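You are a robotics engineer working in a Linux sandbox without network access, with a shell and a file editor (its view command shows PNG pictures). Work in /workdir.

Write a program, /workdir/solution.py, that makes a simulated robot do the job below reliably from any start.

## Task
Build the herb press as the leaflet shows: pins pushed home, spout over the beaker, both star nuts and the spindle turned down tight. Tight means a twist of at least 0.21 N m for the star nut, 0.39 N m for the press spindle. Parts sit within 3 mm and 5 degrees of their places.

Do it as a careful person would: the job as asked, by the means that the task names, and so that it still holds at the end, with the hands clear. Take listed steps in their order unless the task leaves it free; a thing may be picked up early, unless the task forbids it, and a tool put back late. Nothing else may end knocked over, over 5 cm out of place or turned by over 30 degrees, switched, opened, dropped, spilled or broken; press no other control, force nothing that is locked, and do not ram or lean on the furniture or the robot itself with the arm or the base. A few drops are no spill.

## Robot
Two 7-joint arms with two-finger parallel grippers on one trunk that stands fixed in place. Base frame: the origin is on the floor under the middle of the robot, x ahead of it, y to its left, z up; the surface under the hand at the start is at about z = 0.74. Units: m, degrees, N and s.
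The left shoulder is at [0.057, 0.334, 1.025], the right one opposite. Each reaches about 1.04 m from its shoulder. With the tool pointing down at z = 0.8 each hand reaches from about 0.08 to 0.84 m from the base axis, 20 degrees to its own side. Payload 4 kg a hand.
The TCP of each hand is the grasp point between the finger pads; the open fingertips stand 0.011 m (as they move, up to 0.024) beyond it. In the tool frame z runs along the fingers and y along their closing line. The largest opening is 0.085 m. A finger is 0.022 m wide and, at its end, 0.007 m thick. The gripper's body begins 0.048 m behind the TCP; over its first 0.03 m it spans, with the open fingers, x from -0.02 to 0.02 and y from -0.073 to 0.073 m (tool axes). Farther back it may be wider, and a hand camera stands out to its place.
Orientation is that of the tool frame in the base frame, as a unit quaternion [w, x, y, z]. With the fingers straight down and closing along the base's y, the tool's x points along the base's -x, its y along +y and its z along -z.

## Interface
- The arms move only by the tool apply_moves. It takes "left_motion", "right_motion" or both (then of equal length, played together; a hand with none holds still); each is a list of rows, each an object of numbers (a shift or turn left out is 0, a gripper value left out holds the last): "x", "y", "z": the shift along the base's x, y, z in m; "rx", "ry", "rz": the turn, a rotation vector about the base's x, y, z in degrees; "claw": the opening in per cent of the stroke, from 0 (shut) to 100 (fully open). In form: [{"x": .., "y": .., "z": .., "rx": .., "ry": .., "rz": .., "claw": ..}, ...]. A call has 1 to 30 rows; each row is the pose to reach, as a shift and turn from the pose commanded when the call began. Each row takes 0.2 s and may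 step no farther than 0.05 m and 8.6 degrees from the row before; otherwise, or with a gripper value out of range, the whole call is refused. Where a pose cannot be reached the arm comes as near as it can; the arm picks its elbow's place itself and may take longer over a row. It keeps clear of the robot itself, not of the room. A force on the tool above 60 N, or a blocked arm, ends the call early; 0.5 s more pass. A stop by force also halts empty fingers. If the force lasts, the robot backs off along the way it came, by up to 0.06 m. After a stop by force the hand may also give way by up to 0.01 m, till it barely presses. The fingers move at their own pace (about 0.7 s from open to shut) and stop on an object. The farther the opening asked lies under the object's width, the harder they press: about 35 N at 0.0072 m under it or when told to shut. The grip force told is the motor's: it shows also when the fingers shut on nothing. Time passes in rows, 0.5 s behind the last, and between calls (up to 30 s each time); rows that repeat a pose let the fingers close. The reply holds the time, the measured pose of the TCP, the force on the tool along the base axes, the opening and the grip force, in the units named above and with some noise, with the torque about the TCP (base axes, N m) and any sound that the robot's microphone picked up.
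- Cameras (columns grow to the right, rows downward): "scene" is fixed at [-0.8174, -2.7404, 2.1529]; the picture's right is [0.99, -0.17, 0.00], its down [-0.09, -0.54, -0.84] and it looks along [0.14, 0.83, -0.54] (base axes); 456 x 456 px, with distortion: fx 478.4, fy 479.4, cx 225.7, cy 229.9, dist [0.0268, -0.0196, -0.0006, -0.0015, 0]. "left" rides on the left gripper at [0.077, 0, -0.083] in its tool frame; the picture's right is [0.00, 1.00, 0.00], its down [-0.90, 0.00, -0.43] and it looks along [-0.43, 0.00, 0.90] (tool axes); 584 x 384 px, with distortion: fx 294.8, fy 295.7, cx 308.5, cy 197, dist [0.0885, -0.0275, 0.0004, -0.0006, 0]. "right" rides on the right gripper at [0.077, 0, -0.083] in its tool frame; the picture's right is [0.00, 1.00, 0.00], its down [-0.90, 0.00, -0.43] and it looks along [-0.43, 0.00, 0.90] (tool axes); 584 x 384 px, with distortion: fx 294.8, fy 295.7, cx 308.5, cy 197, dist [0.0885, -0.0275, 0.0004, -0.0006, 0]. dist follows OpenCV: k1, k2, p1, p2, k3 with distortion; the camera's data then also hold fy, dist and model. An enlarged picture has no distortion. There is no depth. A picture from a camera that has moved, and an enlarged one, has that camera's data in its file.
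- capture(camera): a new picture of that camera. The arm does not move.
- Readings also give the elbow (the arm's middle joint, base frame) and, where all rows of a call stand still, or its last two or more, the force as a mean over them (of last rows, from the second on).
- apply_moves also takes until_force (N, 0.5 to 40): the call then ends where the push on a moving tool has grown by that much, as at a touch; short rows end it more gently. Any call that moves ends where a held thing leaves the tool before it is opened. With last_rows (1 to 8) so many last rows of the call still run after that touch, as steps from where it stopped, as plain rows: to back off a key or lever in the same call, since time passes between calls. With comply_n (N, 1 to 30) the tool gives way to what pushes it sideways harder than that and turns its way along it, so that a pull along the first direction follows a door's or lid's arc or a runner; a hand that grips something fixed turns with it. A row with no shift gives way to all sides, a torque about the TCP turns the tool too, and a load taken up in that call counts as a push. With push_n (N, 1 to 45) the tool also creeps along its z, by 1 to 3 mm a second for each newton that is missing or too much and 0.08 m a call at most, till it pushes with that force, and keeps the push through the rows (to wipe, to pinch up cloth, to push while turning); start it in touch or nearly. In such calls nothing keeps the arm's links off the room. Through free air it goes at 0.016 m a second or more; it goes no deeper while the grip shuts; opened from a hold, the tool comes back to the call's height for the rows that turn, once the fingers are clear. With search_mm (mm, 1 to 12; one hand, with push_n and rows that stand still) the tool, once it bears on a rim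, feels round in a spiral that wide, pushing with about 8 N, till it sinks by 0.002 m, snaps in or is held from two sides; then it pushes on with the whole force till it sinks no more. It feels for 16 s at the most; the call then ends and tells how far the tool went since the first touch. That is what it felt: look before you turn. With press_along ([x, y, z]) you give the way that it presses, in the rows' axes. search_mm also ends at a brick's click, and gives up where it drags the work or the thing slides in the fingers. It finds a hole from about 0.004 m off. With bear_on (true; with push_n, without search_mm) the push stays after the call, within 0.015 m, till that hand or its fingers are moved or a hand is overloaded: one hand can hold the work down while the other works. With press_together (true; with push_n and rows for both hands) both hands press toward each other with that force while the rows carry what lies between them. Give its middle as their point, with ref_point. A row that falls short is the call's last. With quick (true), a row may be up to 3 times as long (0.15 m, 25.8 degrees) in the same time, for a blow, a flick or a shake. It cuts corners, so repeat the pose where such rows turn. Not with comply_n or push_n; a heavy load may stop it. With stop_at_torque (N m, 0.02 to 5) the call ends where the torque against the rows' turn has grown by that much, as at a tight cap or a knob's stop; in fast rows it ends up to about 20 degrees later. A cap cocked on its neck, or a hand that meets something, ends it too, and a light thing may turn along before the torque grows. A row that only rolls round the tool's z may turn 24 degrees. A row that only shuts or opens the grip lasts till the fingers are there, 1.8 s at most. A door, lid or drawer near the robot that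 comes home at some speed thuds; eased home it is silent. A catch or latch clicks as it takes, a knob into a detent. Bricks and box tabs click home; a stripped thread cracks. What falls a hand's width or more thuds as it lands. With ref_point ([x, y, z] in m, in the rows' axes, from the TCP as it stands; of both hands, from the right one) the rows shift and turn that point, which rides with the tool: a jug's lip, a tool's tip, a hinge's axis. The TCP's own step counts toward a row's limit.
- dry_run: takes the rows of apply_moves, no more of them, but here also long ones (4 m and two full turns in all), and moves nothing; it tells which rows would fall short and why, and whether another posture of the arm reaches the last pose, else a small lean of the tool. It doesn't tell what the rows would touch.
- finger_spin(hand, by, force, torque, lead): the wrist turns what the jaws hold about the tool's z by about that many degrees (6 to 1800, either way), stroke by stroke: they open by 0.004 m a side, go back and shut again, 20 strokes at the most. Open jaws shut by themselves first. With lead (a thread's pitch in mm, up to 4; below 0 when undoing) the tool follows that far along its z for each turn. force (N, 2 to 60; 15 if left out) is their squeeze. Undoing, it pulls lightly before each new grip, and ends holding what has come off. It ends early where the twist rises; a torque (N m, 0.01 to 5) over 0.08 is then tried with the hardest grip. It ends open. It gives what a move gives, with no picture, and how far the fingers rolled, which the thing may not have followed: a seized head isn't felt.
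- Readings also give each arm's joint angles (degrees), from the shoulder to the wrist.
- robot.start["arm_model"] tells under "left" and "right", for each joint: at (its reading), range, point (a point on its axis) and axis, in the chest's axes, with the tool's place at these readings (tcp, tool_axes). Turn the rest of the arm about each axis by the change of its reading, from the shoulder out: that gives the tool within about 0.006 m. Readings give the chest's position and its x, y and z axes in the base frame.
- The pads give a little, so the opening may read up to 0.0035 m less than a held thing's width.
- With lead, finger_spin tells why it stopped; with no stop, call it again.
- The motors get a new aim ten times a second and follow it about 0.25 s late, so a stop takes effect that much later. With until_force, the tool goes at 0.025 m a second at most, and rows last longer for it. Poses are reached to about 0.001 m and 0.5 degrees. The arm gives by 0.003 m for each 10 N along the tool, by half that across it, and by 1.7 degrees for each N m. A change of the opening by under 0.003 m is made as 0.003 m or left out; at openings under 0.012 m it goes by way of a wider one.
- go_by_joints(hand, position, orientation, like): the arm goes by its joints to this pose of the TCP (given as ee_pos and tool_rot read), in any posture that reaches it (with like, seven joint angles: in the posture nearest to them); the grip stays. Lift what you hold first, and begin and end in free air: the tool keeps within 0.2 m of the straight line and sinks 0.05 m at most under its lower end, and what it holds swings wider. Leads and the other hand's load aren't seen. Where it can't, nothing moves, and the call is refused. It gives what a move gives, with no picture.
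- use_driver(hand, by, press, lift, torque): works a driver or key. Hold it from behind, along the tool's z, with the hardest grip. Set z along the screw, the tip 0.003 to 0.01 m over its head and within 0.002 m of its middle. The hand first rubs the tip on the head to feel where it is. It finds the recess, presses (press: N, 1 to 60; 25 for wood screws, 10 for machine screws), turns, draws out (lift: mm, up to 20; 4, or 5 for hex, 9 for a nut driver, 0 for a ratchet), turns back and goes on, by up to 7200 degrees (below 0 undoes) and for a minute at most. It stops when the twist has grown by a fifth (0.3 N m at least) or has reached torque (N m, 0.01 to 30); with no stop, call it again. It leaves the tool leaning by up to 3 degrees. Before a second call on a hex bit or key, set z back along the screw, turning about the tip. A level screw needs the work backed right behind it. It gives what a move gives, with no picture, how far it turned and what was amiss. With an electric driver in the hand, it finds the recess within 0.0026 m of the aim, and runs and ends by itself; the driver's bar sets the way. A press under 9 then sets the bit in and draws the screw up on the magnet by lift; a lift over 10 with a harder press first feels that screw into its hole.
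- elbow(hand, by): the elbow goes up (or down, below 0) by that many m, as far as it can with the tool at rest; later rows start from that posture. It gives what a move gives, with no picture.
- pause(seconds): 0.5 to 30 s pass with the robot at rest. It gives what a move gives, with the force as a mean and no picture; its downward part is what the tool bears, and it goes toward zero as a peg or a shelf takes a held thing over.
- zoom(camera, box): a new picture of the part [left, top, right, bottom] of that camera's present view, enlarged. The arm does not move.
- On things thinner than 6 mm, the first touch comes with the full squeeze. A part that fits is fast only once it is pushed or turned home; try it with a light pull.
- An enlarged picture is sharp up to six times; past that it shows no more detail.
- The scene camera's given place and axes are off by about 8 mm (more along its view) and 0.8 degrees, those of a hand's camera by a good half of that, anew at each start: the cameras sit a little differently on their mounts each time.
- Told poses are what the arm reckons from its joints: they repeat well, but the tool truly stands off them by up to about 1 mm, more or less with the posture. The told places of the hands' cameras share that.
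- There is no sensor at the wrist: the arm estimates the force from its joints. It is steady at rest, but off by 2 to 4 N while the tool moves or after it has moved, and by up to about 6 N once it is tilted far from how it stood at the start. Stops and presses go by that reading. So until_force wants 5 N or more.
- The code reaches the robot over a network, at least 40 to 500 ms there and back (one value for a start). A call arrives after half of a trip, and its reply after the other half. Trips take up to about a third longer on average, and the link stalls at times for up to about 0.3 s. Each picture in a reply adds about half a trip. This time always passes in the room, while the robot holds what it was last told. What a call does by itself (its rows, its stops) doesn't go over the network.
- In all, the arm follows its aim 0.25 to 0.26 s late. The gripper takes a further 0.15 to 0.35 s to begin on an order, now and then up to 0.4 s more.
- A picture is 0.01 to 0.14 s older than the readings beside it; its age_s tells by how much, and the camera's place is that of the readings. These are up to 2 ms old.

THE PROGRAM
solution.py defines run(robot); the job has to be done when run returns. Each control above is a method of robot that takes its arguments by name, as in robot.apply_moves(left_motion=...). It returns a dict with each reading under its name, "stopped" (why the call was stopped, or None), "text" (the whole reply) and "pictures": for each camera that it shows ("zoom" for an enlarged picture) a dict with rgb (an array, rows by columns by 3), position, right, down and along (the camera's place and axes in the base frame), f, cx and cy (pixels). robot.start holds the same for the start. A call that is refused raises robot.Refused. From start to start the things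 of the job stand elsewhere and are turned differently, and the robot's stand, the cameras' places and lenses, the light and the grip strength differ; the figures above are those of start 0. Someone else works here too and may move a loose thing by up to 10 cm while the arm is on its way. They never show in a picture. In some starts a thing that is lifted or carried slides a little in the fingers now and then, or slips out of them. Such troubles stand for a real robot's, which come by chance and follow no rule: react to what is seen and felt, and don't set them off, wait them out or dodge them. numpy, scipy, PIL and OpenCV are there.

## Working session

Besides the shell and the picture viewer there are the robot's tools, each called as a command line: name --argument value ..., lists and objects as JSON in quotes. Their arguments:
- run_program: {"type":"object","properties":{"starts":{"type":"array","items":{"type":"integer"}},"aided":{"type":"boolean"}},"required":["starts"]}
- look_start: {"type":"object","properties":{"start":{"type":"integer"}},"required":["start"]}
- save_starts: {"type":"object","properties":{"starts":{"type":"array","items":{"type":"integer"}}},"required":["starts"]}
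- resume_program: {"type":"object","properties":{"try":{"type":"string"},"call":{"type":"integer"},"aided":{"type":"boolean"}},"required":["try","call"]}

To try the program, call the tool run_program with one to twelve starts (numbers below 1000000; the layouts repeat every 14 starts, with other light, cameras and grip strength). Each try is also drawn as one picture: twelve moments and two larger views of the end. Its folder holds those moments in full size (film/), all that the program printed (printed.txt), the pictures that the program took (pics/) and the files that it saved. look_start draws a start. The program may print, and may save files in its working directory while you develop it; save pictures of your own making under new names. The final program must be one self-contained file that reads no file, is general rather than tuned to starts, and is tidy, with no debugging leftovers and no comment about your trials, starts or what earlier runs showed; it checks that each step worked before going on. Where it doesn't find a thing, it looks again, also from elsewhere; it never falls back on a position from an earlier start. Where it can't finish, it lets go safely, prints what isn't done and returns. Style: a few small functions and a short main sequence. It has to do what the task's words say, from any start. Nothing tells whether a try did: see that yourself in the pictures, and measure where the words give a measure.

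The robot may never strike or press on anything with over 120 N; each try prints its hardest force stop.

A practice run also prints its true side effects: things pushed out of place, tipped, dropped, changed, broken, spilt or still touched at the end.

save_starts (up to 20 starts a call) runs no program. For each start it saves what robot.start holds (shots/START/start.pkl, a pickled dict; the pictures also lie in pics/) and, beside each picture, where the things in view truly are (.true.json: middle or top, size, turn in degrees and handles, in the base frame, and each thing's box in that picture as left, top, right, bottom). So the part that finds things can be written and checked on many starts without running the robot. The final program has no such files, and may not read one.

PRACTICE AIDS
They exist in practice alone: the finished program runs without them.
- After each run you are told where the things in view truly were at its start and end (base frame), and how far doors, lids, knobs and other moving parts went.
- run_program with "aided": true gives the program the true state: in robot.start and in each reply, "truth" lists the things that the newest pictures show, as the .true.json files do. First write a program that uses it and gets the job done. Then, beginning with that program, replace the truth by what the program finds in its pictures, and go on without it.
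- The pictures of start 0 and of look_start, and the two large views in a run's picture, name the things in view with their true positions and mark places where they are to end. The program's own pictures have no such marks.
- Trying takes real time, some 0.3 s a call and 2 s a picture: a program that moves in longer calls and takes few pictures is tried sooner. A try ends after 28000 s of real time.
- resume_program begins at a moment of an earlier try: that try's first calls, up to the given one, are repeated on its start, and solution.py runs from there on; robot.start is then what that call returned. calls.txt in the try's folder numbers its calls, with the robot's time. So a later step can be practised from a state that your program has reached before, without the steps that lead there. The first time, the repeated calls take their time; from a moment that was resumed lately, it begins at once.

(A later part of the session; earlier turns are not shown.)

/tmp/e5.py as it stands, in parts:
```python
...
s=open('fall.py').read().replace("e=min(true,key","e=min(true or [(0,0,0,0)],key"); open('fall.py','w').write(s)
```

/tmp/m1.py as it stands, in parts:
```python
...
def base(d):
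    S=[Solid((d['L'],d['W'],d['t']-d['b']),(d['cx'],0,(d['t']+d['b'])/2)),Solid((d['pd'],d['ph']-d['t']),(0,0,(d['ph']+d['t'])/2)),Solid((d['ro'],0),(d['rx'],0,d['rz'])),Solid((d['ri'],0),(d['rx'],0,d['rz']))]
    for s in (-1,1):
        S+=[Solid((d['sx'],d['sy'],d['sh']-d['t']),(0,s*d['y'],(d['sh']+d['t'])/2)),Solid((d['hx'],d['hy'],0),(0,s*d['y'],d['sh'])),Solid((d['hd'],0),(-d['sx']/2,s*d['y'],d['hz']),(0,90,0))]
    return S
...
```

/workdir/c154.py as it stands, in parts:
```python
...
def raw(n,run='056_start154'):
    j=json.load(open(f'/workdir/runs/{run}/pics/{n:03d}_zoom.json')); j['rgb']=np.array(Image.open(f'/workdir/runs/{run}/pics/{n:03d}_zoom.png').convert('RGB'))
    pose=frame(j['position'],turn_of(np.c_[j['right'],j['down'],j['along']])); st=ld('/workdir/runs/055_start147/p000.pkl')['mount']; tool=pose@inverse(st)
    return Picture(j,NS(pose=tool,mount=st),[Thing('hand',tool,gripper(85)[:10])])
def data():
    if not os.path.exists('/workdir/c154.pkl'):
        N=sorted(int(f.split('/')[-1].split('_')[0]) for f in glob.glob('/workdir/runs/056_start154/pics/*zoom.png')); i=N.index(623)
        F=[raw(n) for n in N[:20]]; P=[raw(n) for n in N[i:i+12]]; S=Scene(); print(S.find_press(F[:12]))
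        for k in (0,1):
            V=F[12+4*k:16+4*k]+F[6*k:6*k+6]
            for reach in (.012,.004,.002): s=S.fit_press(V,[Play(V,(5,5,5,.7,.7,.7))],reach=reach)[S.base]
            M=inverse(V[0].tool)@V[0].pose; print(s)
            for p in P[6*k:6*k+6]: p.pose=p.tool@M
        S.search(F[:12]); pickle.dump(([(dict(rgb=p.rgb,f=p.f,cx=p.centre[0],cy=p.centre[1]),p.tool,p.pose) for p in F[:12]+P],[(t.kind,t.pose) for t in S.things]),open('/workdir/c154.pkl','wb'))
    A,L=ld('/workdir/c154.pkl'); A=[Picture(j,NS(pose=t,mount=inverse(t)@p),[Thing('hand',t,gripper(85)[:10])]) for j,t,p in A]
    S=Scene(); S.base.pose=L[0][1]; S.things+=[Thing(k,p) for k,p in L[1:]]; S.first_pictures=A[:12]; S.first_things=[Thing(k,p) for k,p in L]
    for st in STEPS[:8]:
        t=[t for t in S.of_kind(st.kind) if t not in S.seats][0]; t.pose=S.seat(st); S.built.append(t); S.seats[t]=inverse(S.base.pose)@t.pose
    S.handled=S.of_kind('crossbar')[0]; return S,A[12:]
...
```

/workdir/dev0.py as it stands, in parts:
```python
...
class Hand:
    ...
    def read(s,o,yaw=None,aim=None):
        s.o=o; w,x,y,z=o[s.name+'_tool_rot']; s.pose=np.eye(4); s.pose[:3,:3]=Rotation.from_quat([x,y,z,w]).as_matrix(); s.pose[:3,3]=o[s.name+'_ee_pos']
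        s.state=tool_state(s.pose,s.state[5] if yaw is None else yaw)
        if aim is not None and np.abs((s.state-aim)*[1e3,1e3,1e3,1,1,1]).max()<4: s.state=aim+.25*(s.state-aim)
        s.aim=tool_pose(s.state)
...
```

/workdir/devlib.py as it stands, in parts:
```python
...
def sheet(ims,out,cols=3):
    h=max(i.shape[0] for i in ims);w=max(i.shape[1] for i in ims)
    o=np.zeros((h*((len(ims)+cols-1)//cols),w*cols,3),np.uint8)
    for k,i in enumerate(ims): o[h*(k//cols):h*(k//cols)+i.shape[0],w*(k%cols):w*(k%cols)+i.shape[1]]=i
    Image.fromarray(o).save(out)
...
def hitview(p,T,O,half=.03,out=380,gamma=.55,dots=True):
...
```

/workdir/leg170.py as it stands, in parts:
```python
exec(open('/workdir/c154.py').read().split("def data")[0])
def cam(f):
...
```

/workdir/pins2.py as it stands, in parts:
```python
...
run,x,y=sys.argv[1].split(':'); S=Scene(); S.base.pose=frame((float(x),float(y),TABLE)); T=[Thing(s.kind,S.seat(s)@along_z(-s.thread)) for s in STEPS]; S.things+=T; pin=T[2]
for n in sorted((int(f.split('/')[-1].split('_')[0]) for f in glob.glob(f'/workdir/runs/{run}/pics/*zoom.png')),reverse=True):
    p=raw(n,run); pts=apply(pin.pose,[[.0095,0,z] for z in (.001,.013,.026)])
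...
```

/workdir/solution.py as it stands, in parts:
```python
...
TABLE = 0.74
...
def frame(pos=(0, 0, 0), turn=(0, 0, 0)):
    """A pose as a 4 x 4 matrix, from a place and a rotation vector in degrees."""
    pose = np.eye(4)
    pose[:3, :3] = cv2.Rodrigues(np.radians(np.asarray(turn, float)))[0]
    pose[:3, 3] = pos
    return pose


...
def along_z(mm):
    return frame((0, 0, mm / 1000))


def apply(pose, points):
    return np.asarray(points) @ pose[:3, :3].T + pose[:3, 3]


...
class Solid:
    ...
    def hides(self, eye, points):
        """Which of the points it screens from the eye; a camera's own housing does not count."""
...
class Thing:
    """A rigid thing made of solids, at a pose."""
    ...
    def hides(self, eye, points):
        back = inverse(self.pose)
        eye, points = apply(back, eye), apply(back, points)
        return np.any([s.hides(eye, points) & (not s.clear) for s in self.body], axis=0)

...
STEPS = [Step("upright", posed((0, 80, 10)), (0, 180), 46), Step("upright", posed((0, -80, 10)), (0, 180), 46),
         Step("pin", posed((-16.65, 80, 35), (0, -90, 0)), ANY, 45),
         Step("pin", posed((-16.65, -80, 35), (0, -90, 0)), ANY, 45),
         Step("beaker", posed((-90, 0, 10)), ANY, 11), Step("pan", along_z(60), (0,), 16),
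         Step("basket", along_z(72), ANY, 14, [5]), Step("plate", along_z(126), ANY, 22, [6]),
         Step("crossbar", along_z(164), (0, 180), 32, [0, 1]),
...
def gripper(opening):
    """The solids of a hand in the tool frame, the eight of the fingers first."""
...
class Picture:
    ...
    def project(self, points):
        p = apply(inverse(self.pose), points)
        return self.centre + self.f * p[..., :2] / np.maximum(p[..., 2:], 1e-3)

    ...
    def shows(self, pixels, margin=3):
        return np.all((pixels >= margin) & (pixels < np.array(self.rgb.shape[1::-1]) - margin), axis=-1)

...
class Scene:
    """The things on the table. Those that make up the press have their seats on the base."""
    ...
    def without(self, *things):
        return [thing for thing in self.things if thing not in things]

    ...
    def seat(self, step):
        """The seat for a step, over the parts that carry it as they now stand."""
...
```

```bash
cd /workdir && md5sum solution.py old/solution_final4.py && grep -nE "open\(|pickle|truth|savez|imwrite" solution.py; cat > pins3.py <<'E'
exec(open('/workdir/c154.py').read().split("def data")[0])
ims=[]
for a in sys.argv[1:]:
    run,x,y=a.split(':'); S=Scene(); S.base.pose=frame((float(x),float(y),TABLE)); T=[Thing(s.kind,S.seat(s)@along_z(-s.thread)) for s in STEPS]; S.things+=T; pin=T[2]; k=0
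    N=sorted((int(f.split('/')[-1].split('_')[0]) for f in glob.glob(f'/workdir/runs/{run}/pics/*zoom.png')),reverse=True)
    for n in N:
        p=raw(n,run); pts=apply(pin.pose,[[.0095,0,z] for z in (.001,.013,.026)])
        if p.shows(p.project(pts),15).all() and not any(t.hides(p.eye,pts).any() for t in S.without(pin)+[Thing('hand',p.tool,gripper(w)[:10]) for w in (30,50,85)]):
            im=hitview(p,pin,[],.07,300,.8,False); cv2.putText(im,f'{run[4:]} pic {n}/{N[0]}',(4,16),0,.5,(255,255,0),1); ims.append(im); k+=1
        if k==4: break
sheet(ims,'v/a.png',4)
E
python3 pins3.py 066_start177:.5485:0 066_start178:.6985:0 066_start179:.5985:-.05
```

```text
b26d29f066a1310e1cddd2a8480532a0  solution.py
b26d29f066a1310e1cddd2a8480532a0  old/solution_final4.py
```

View /workdir/v/a.png

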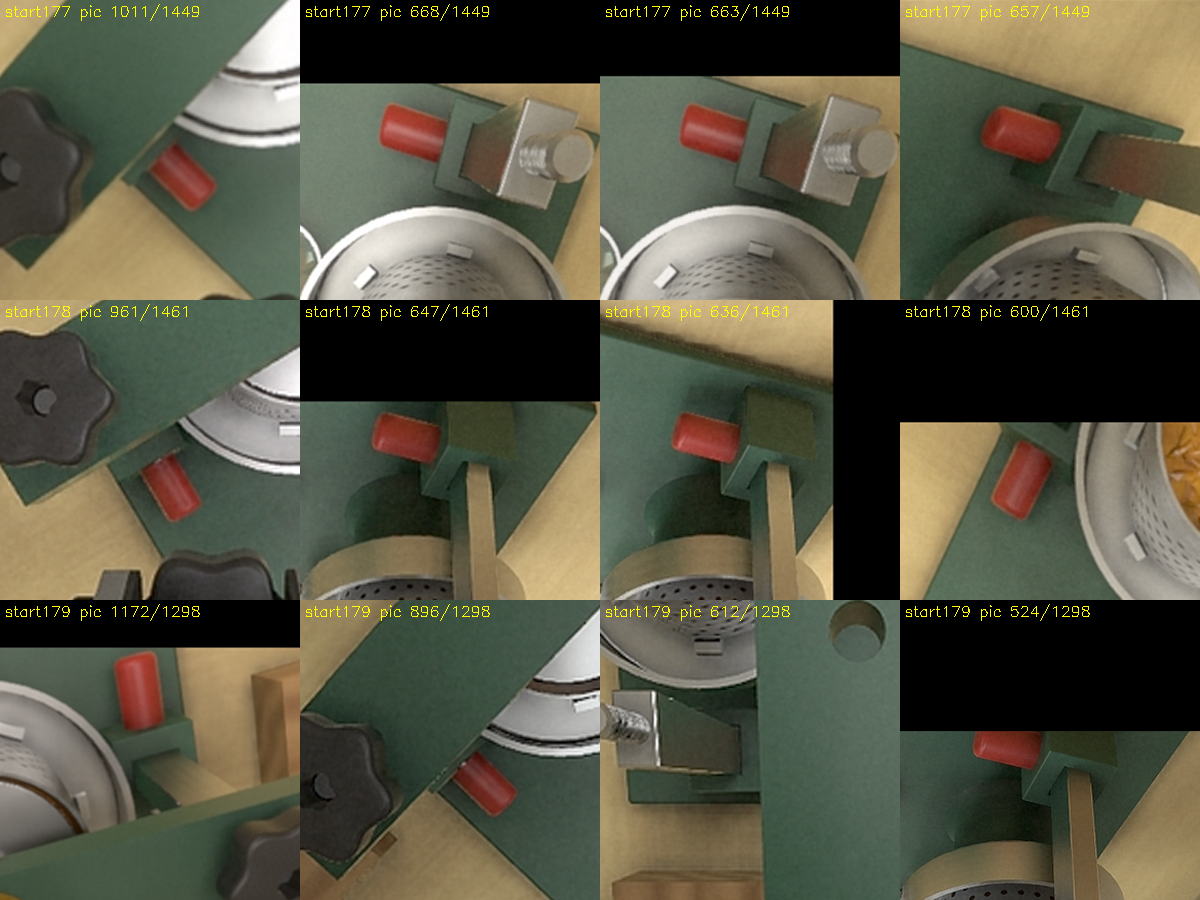

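View /workdir/runs/066_start184/film.png

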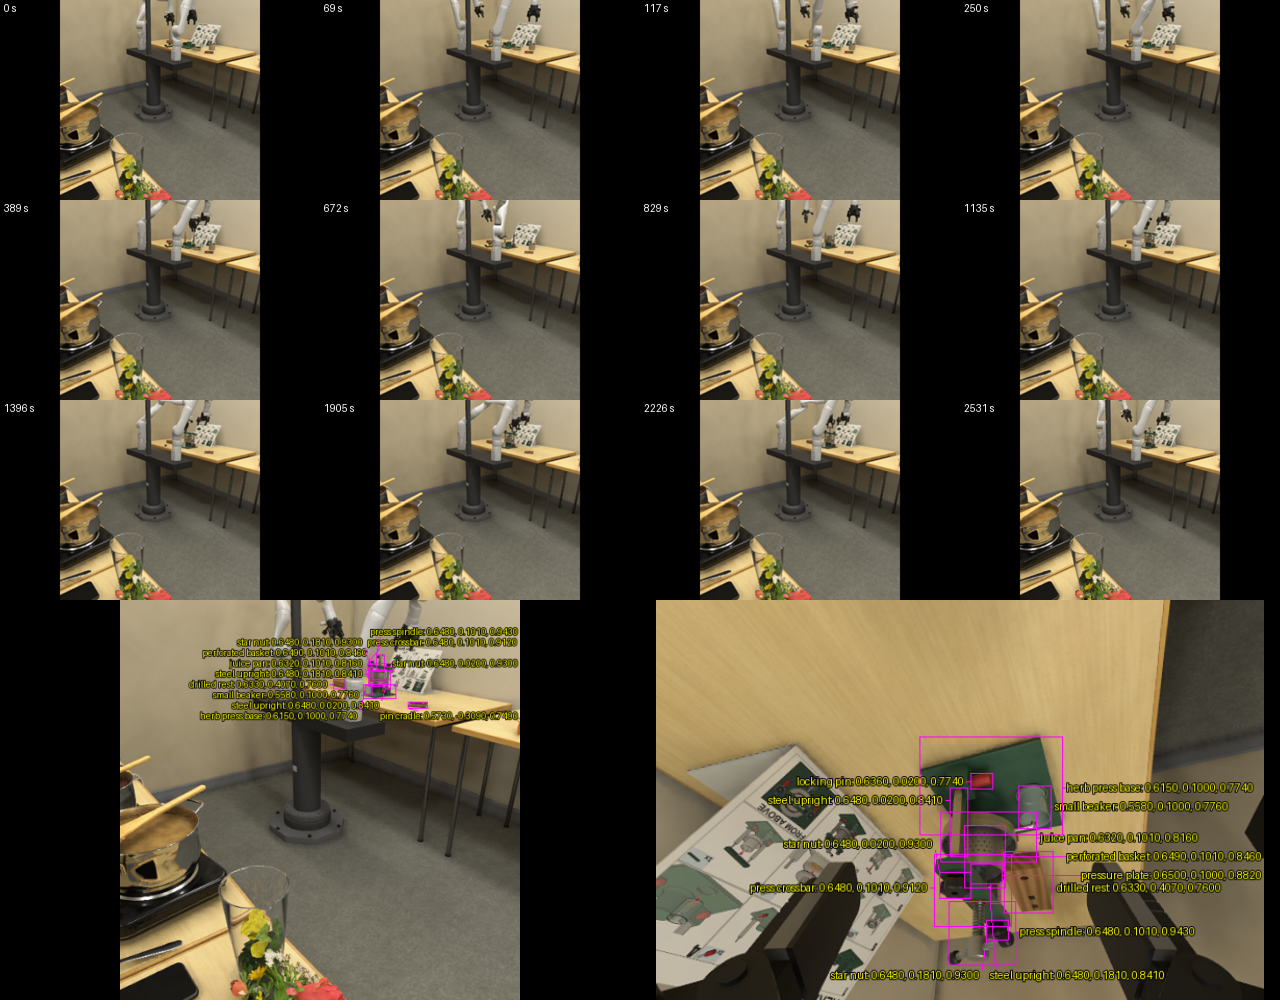

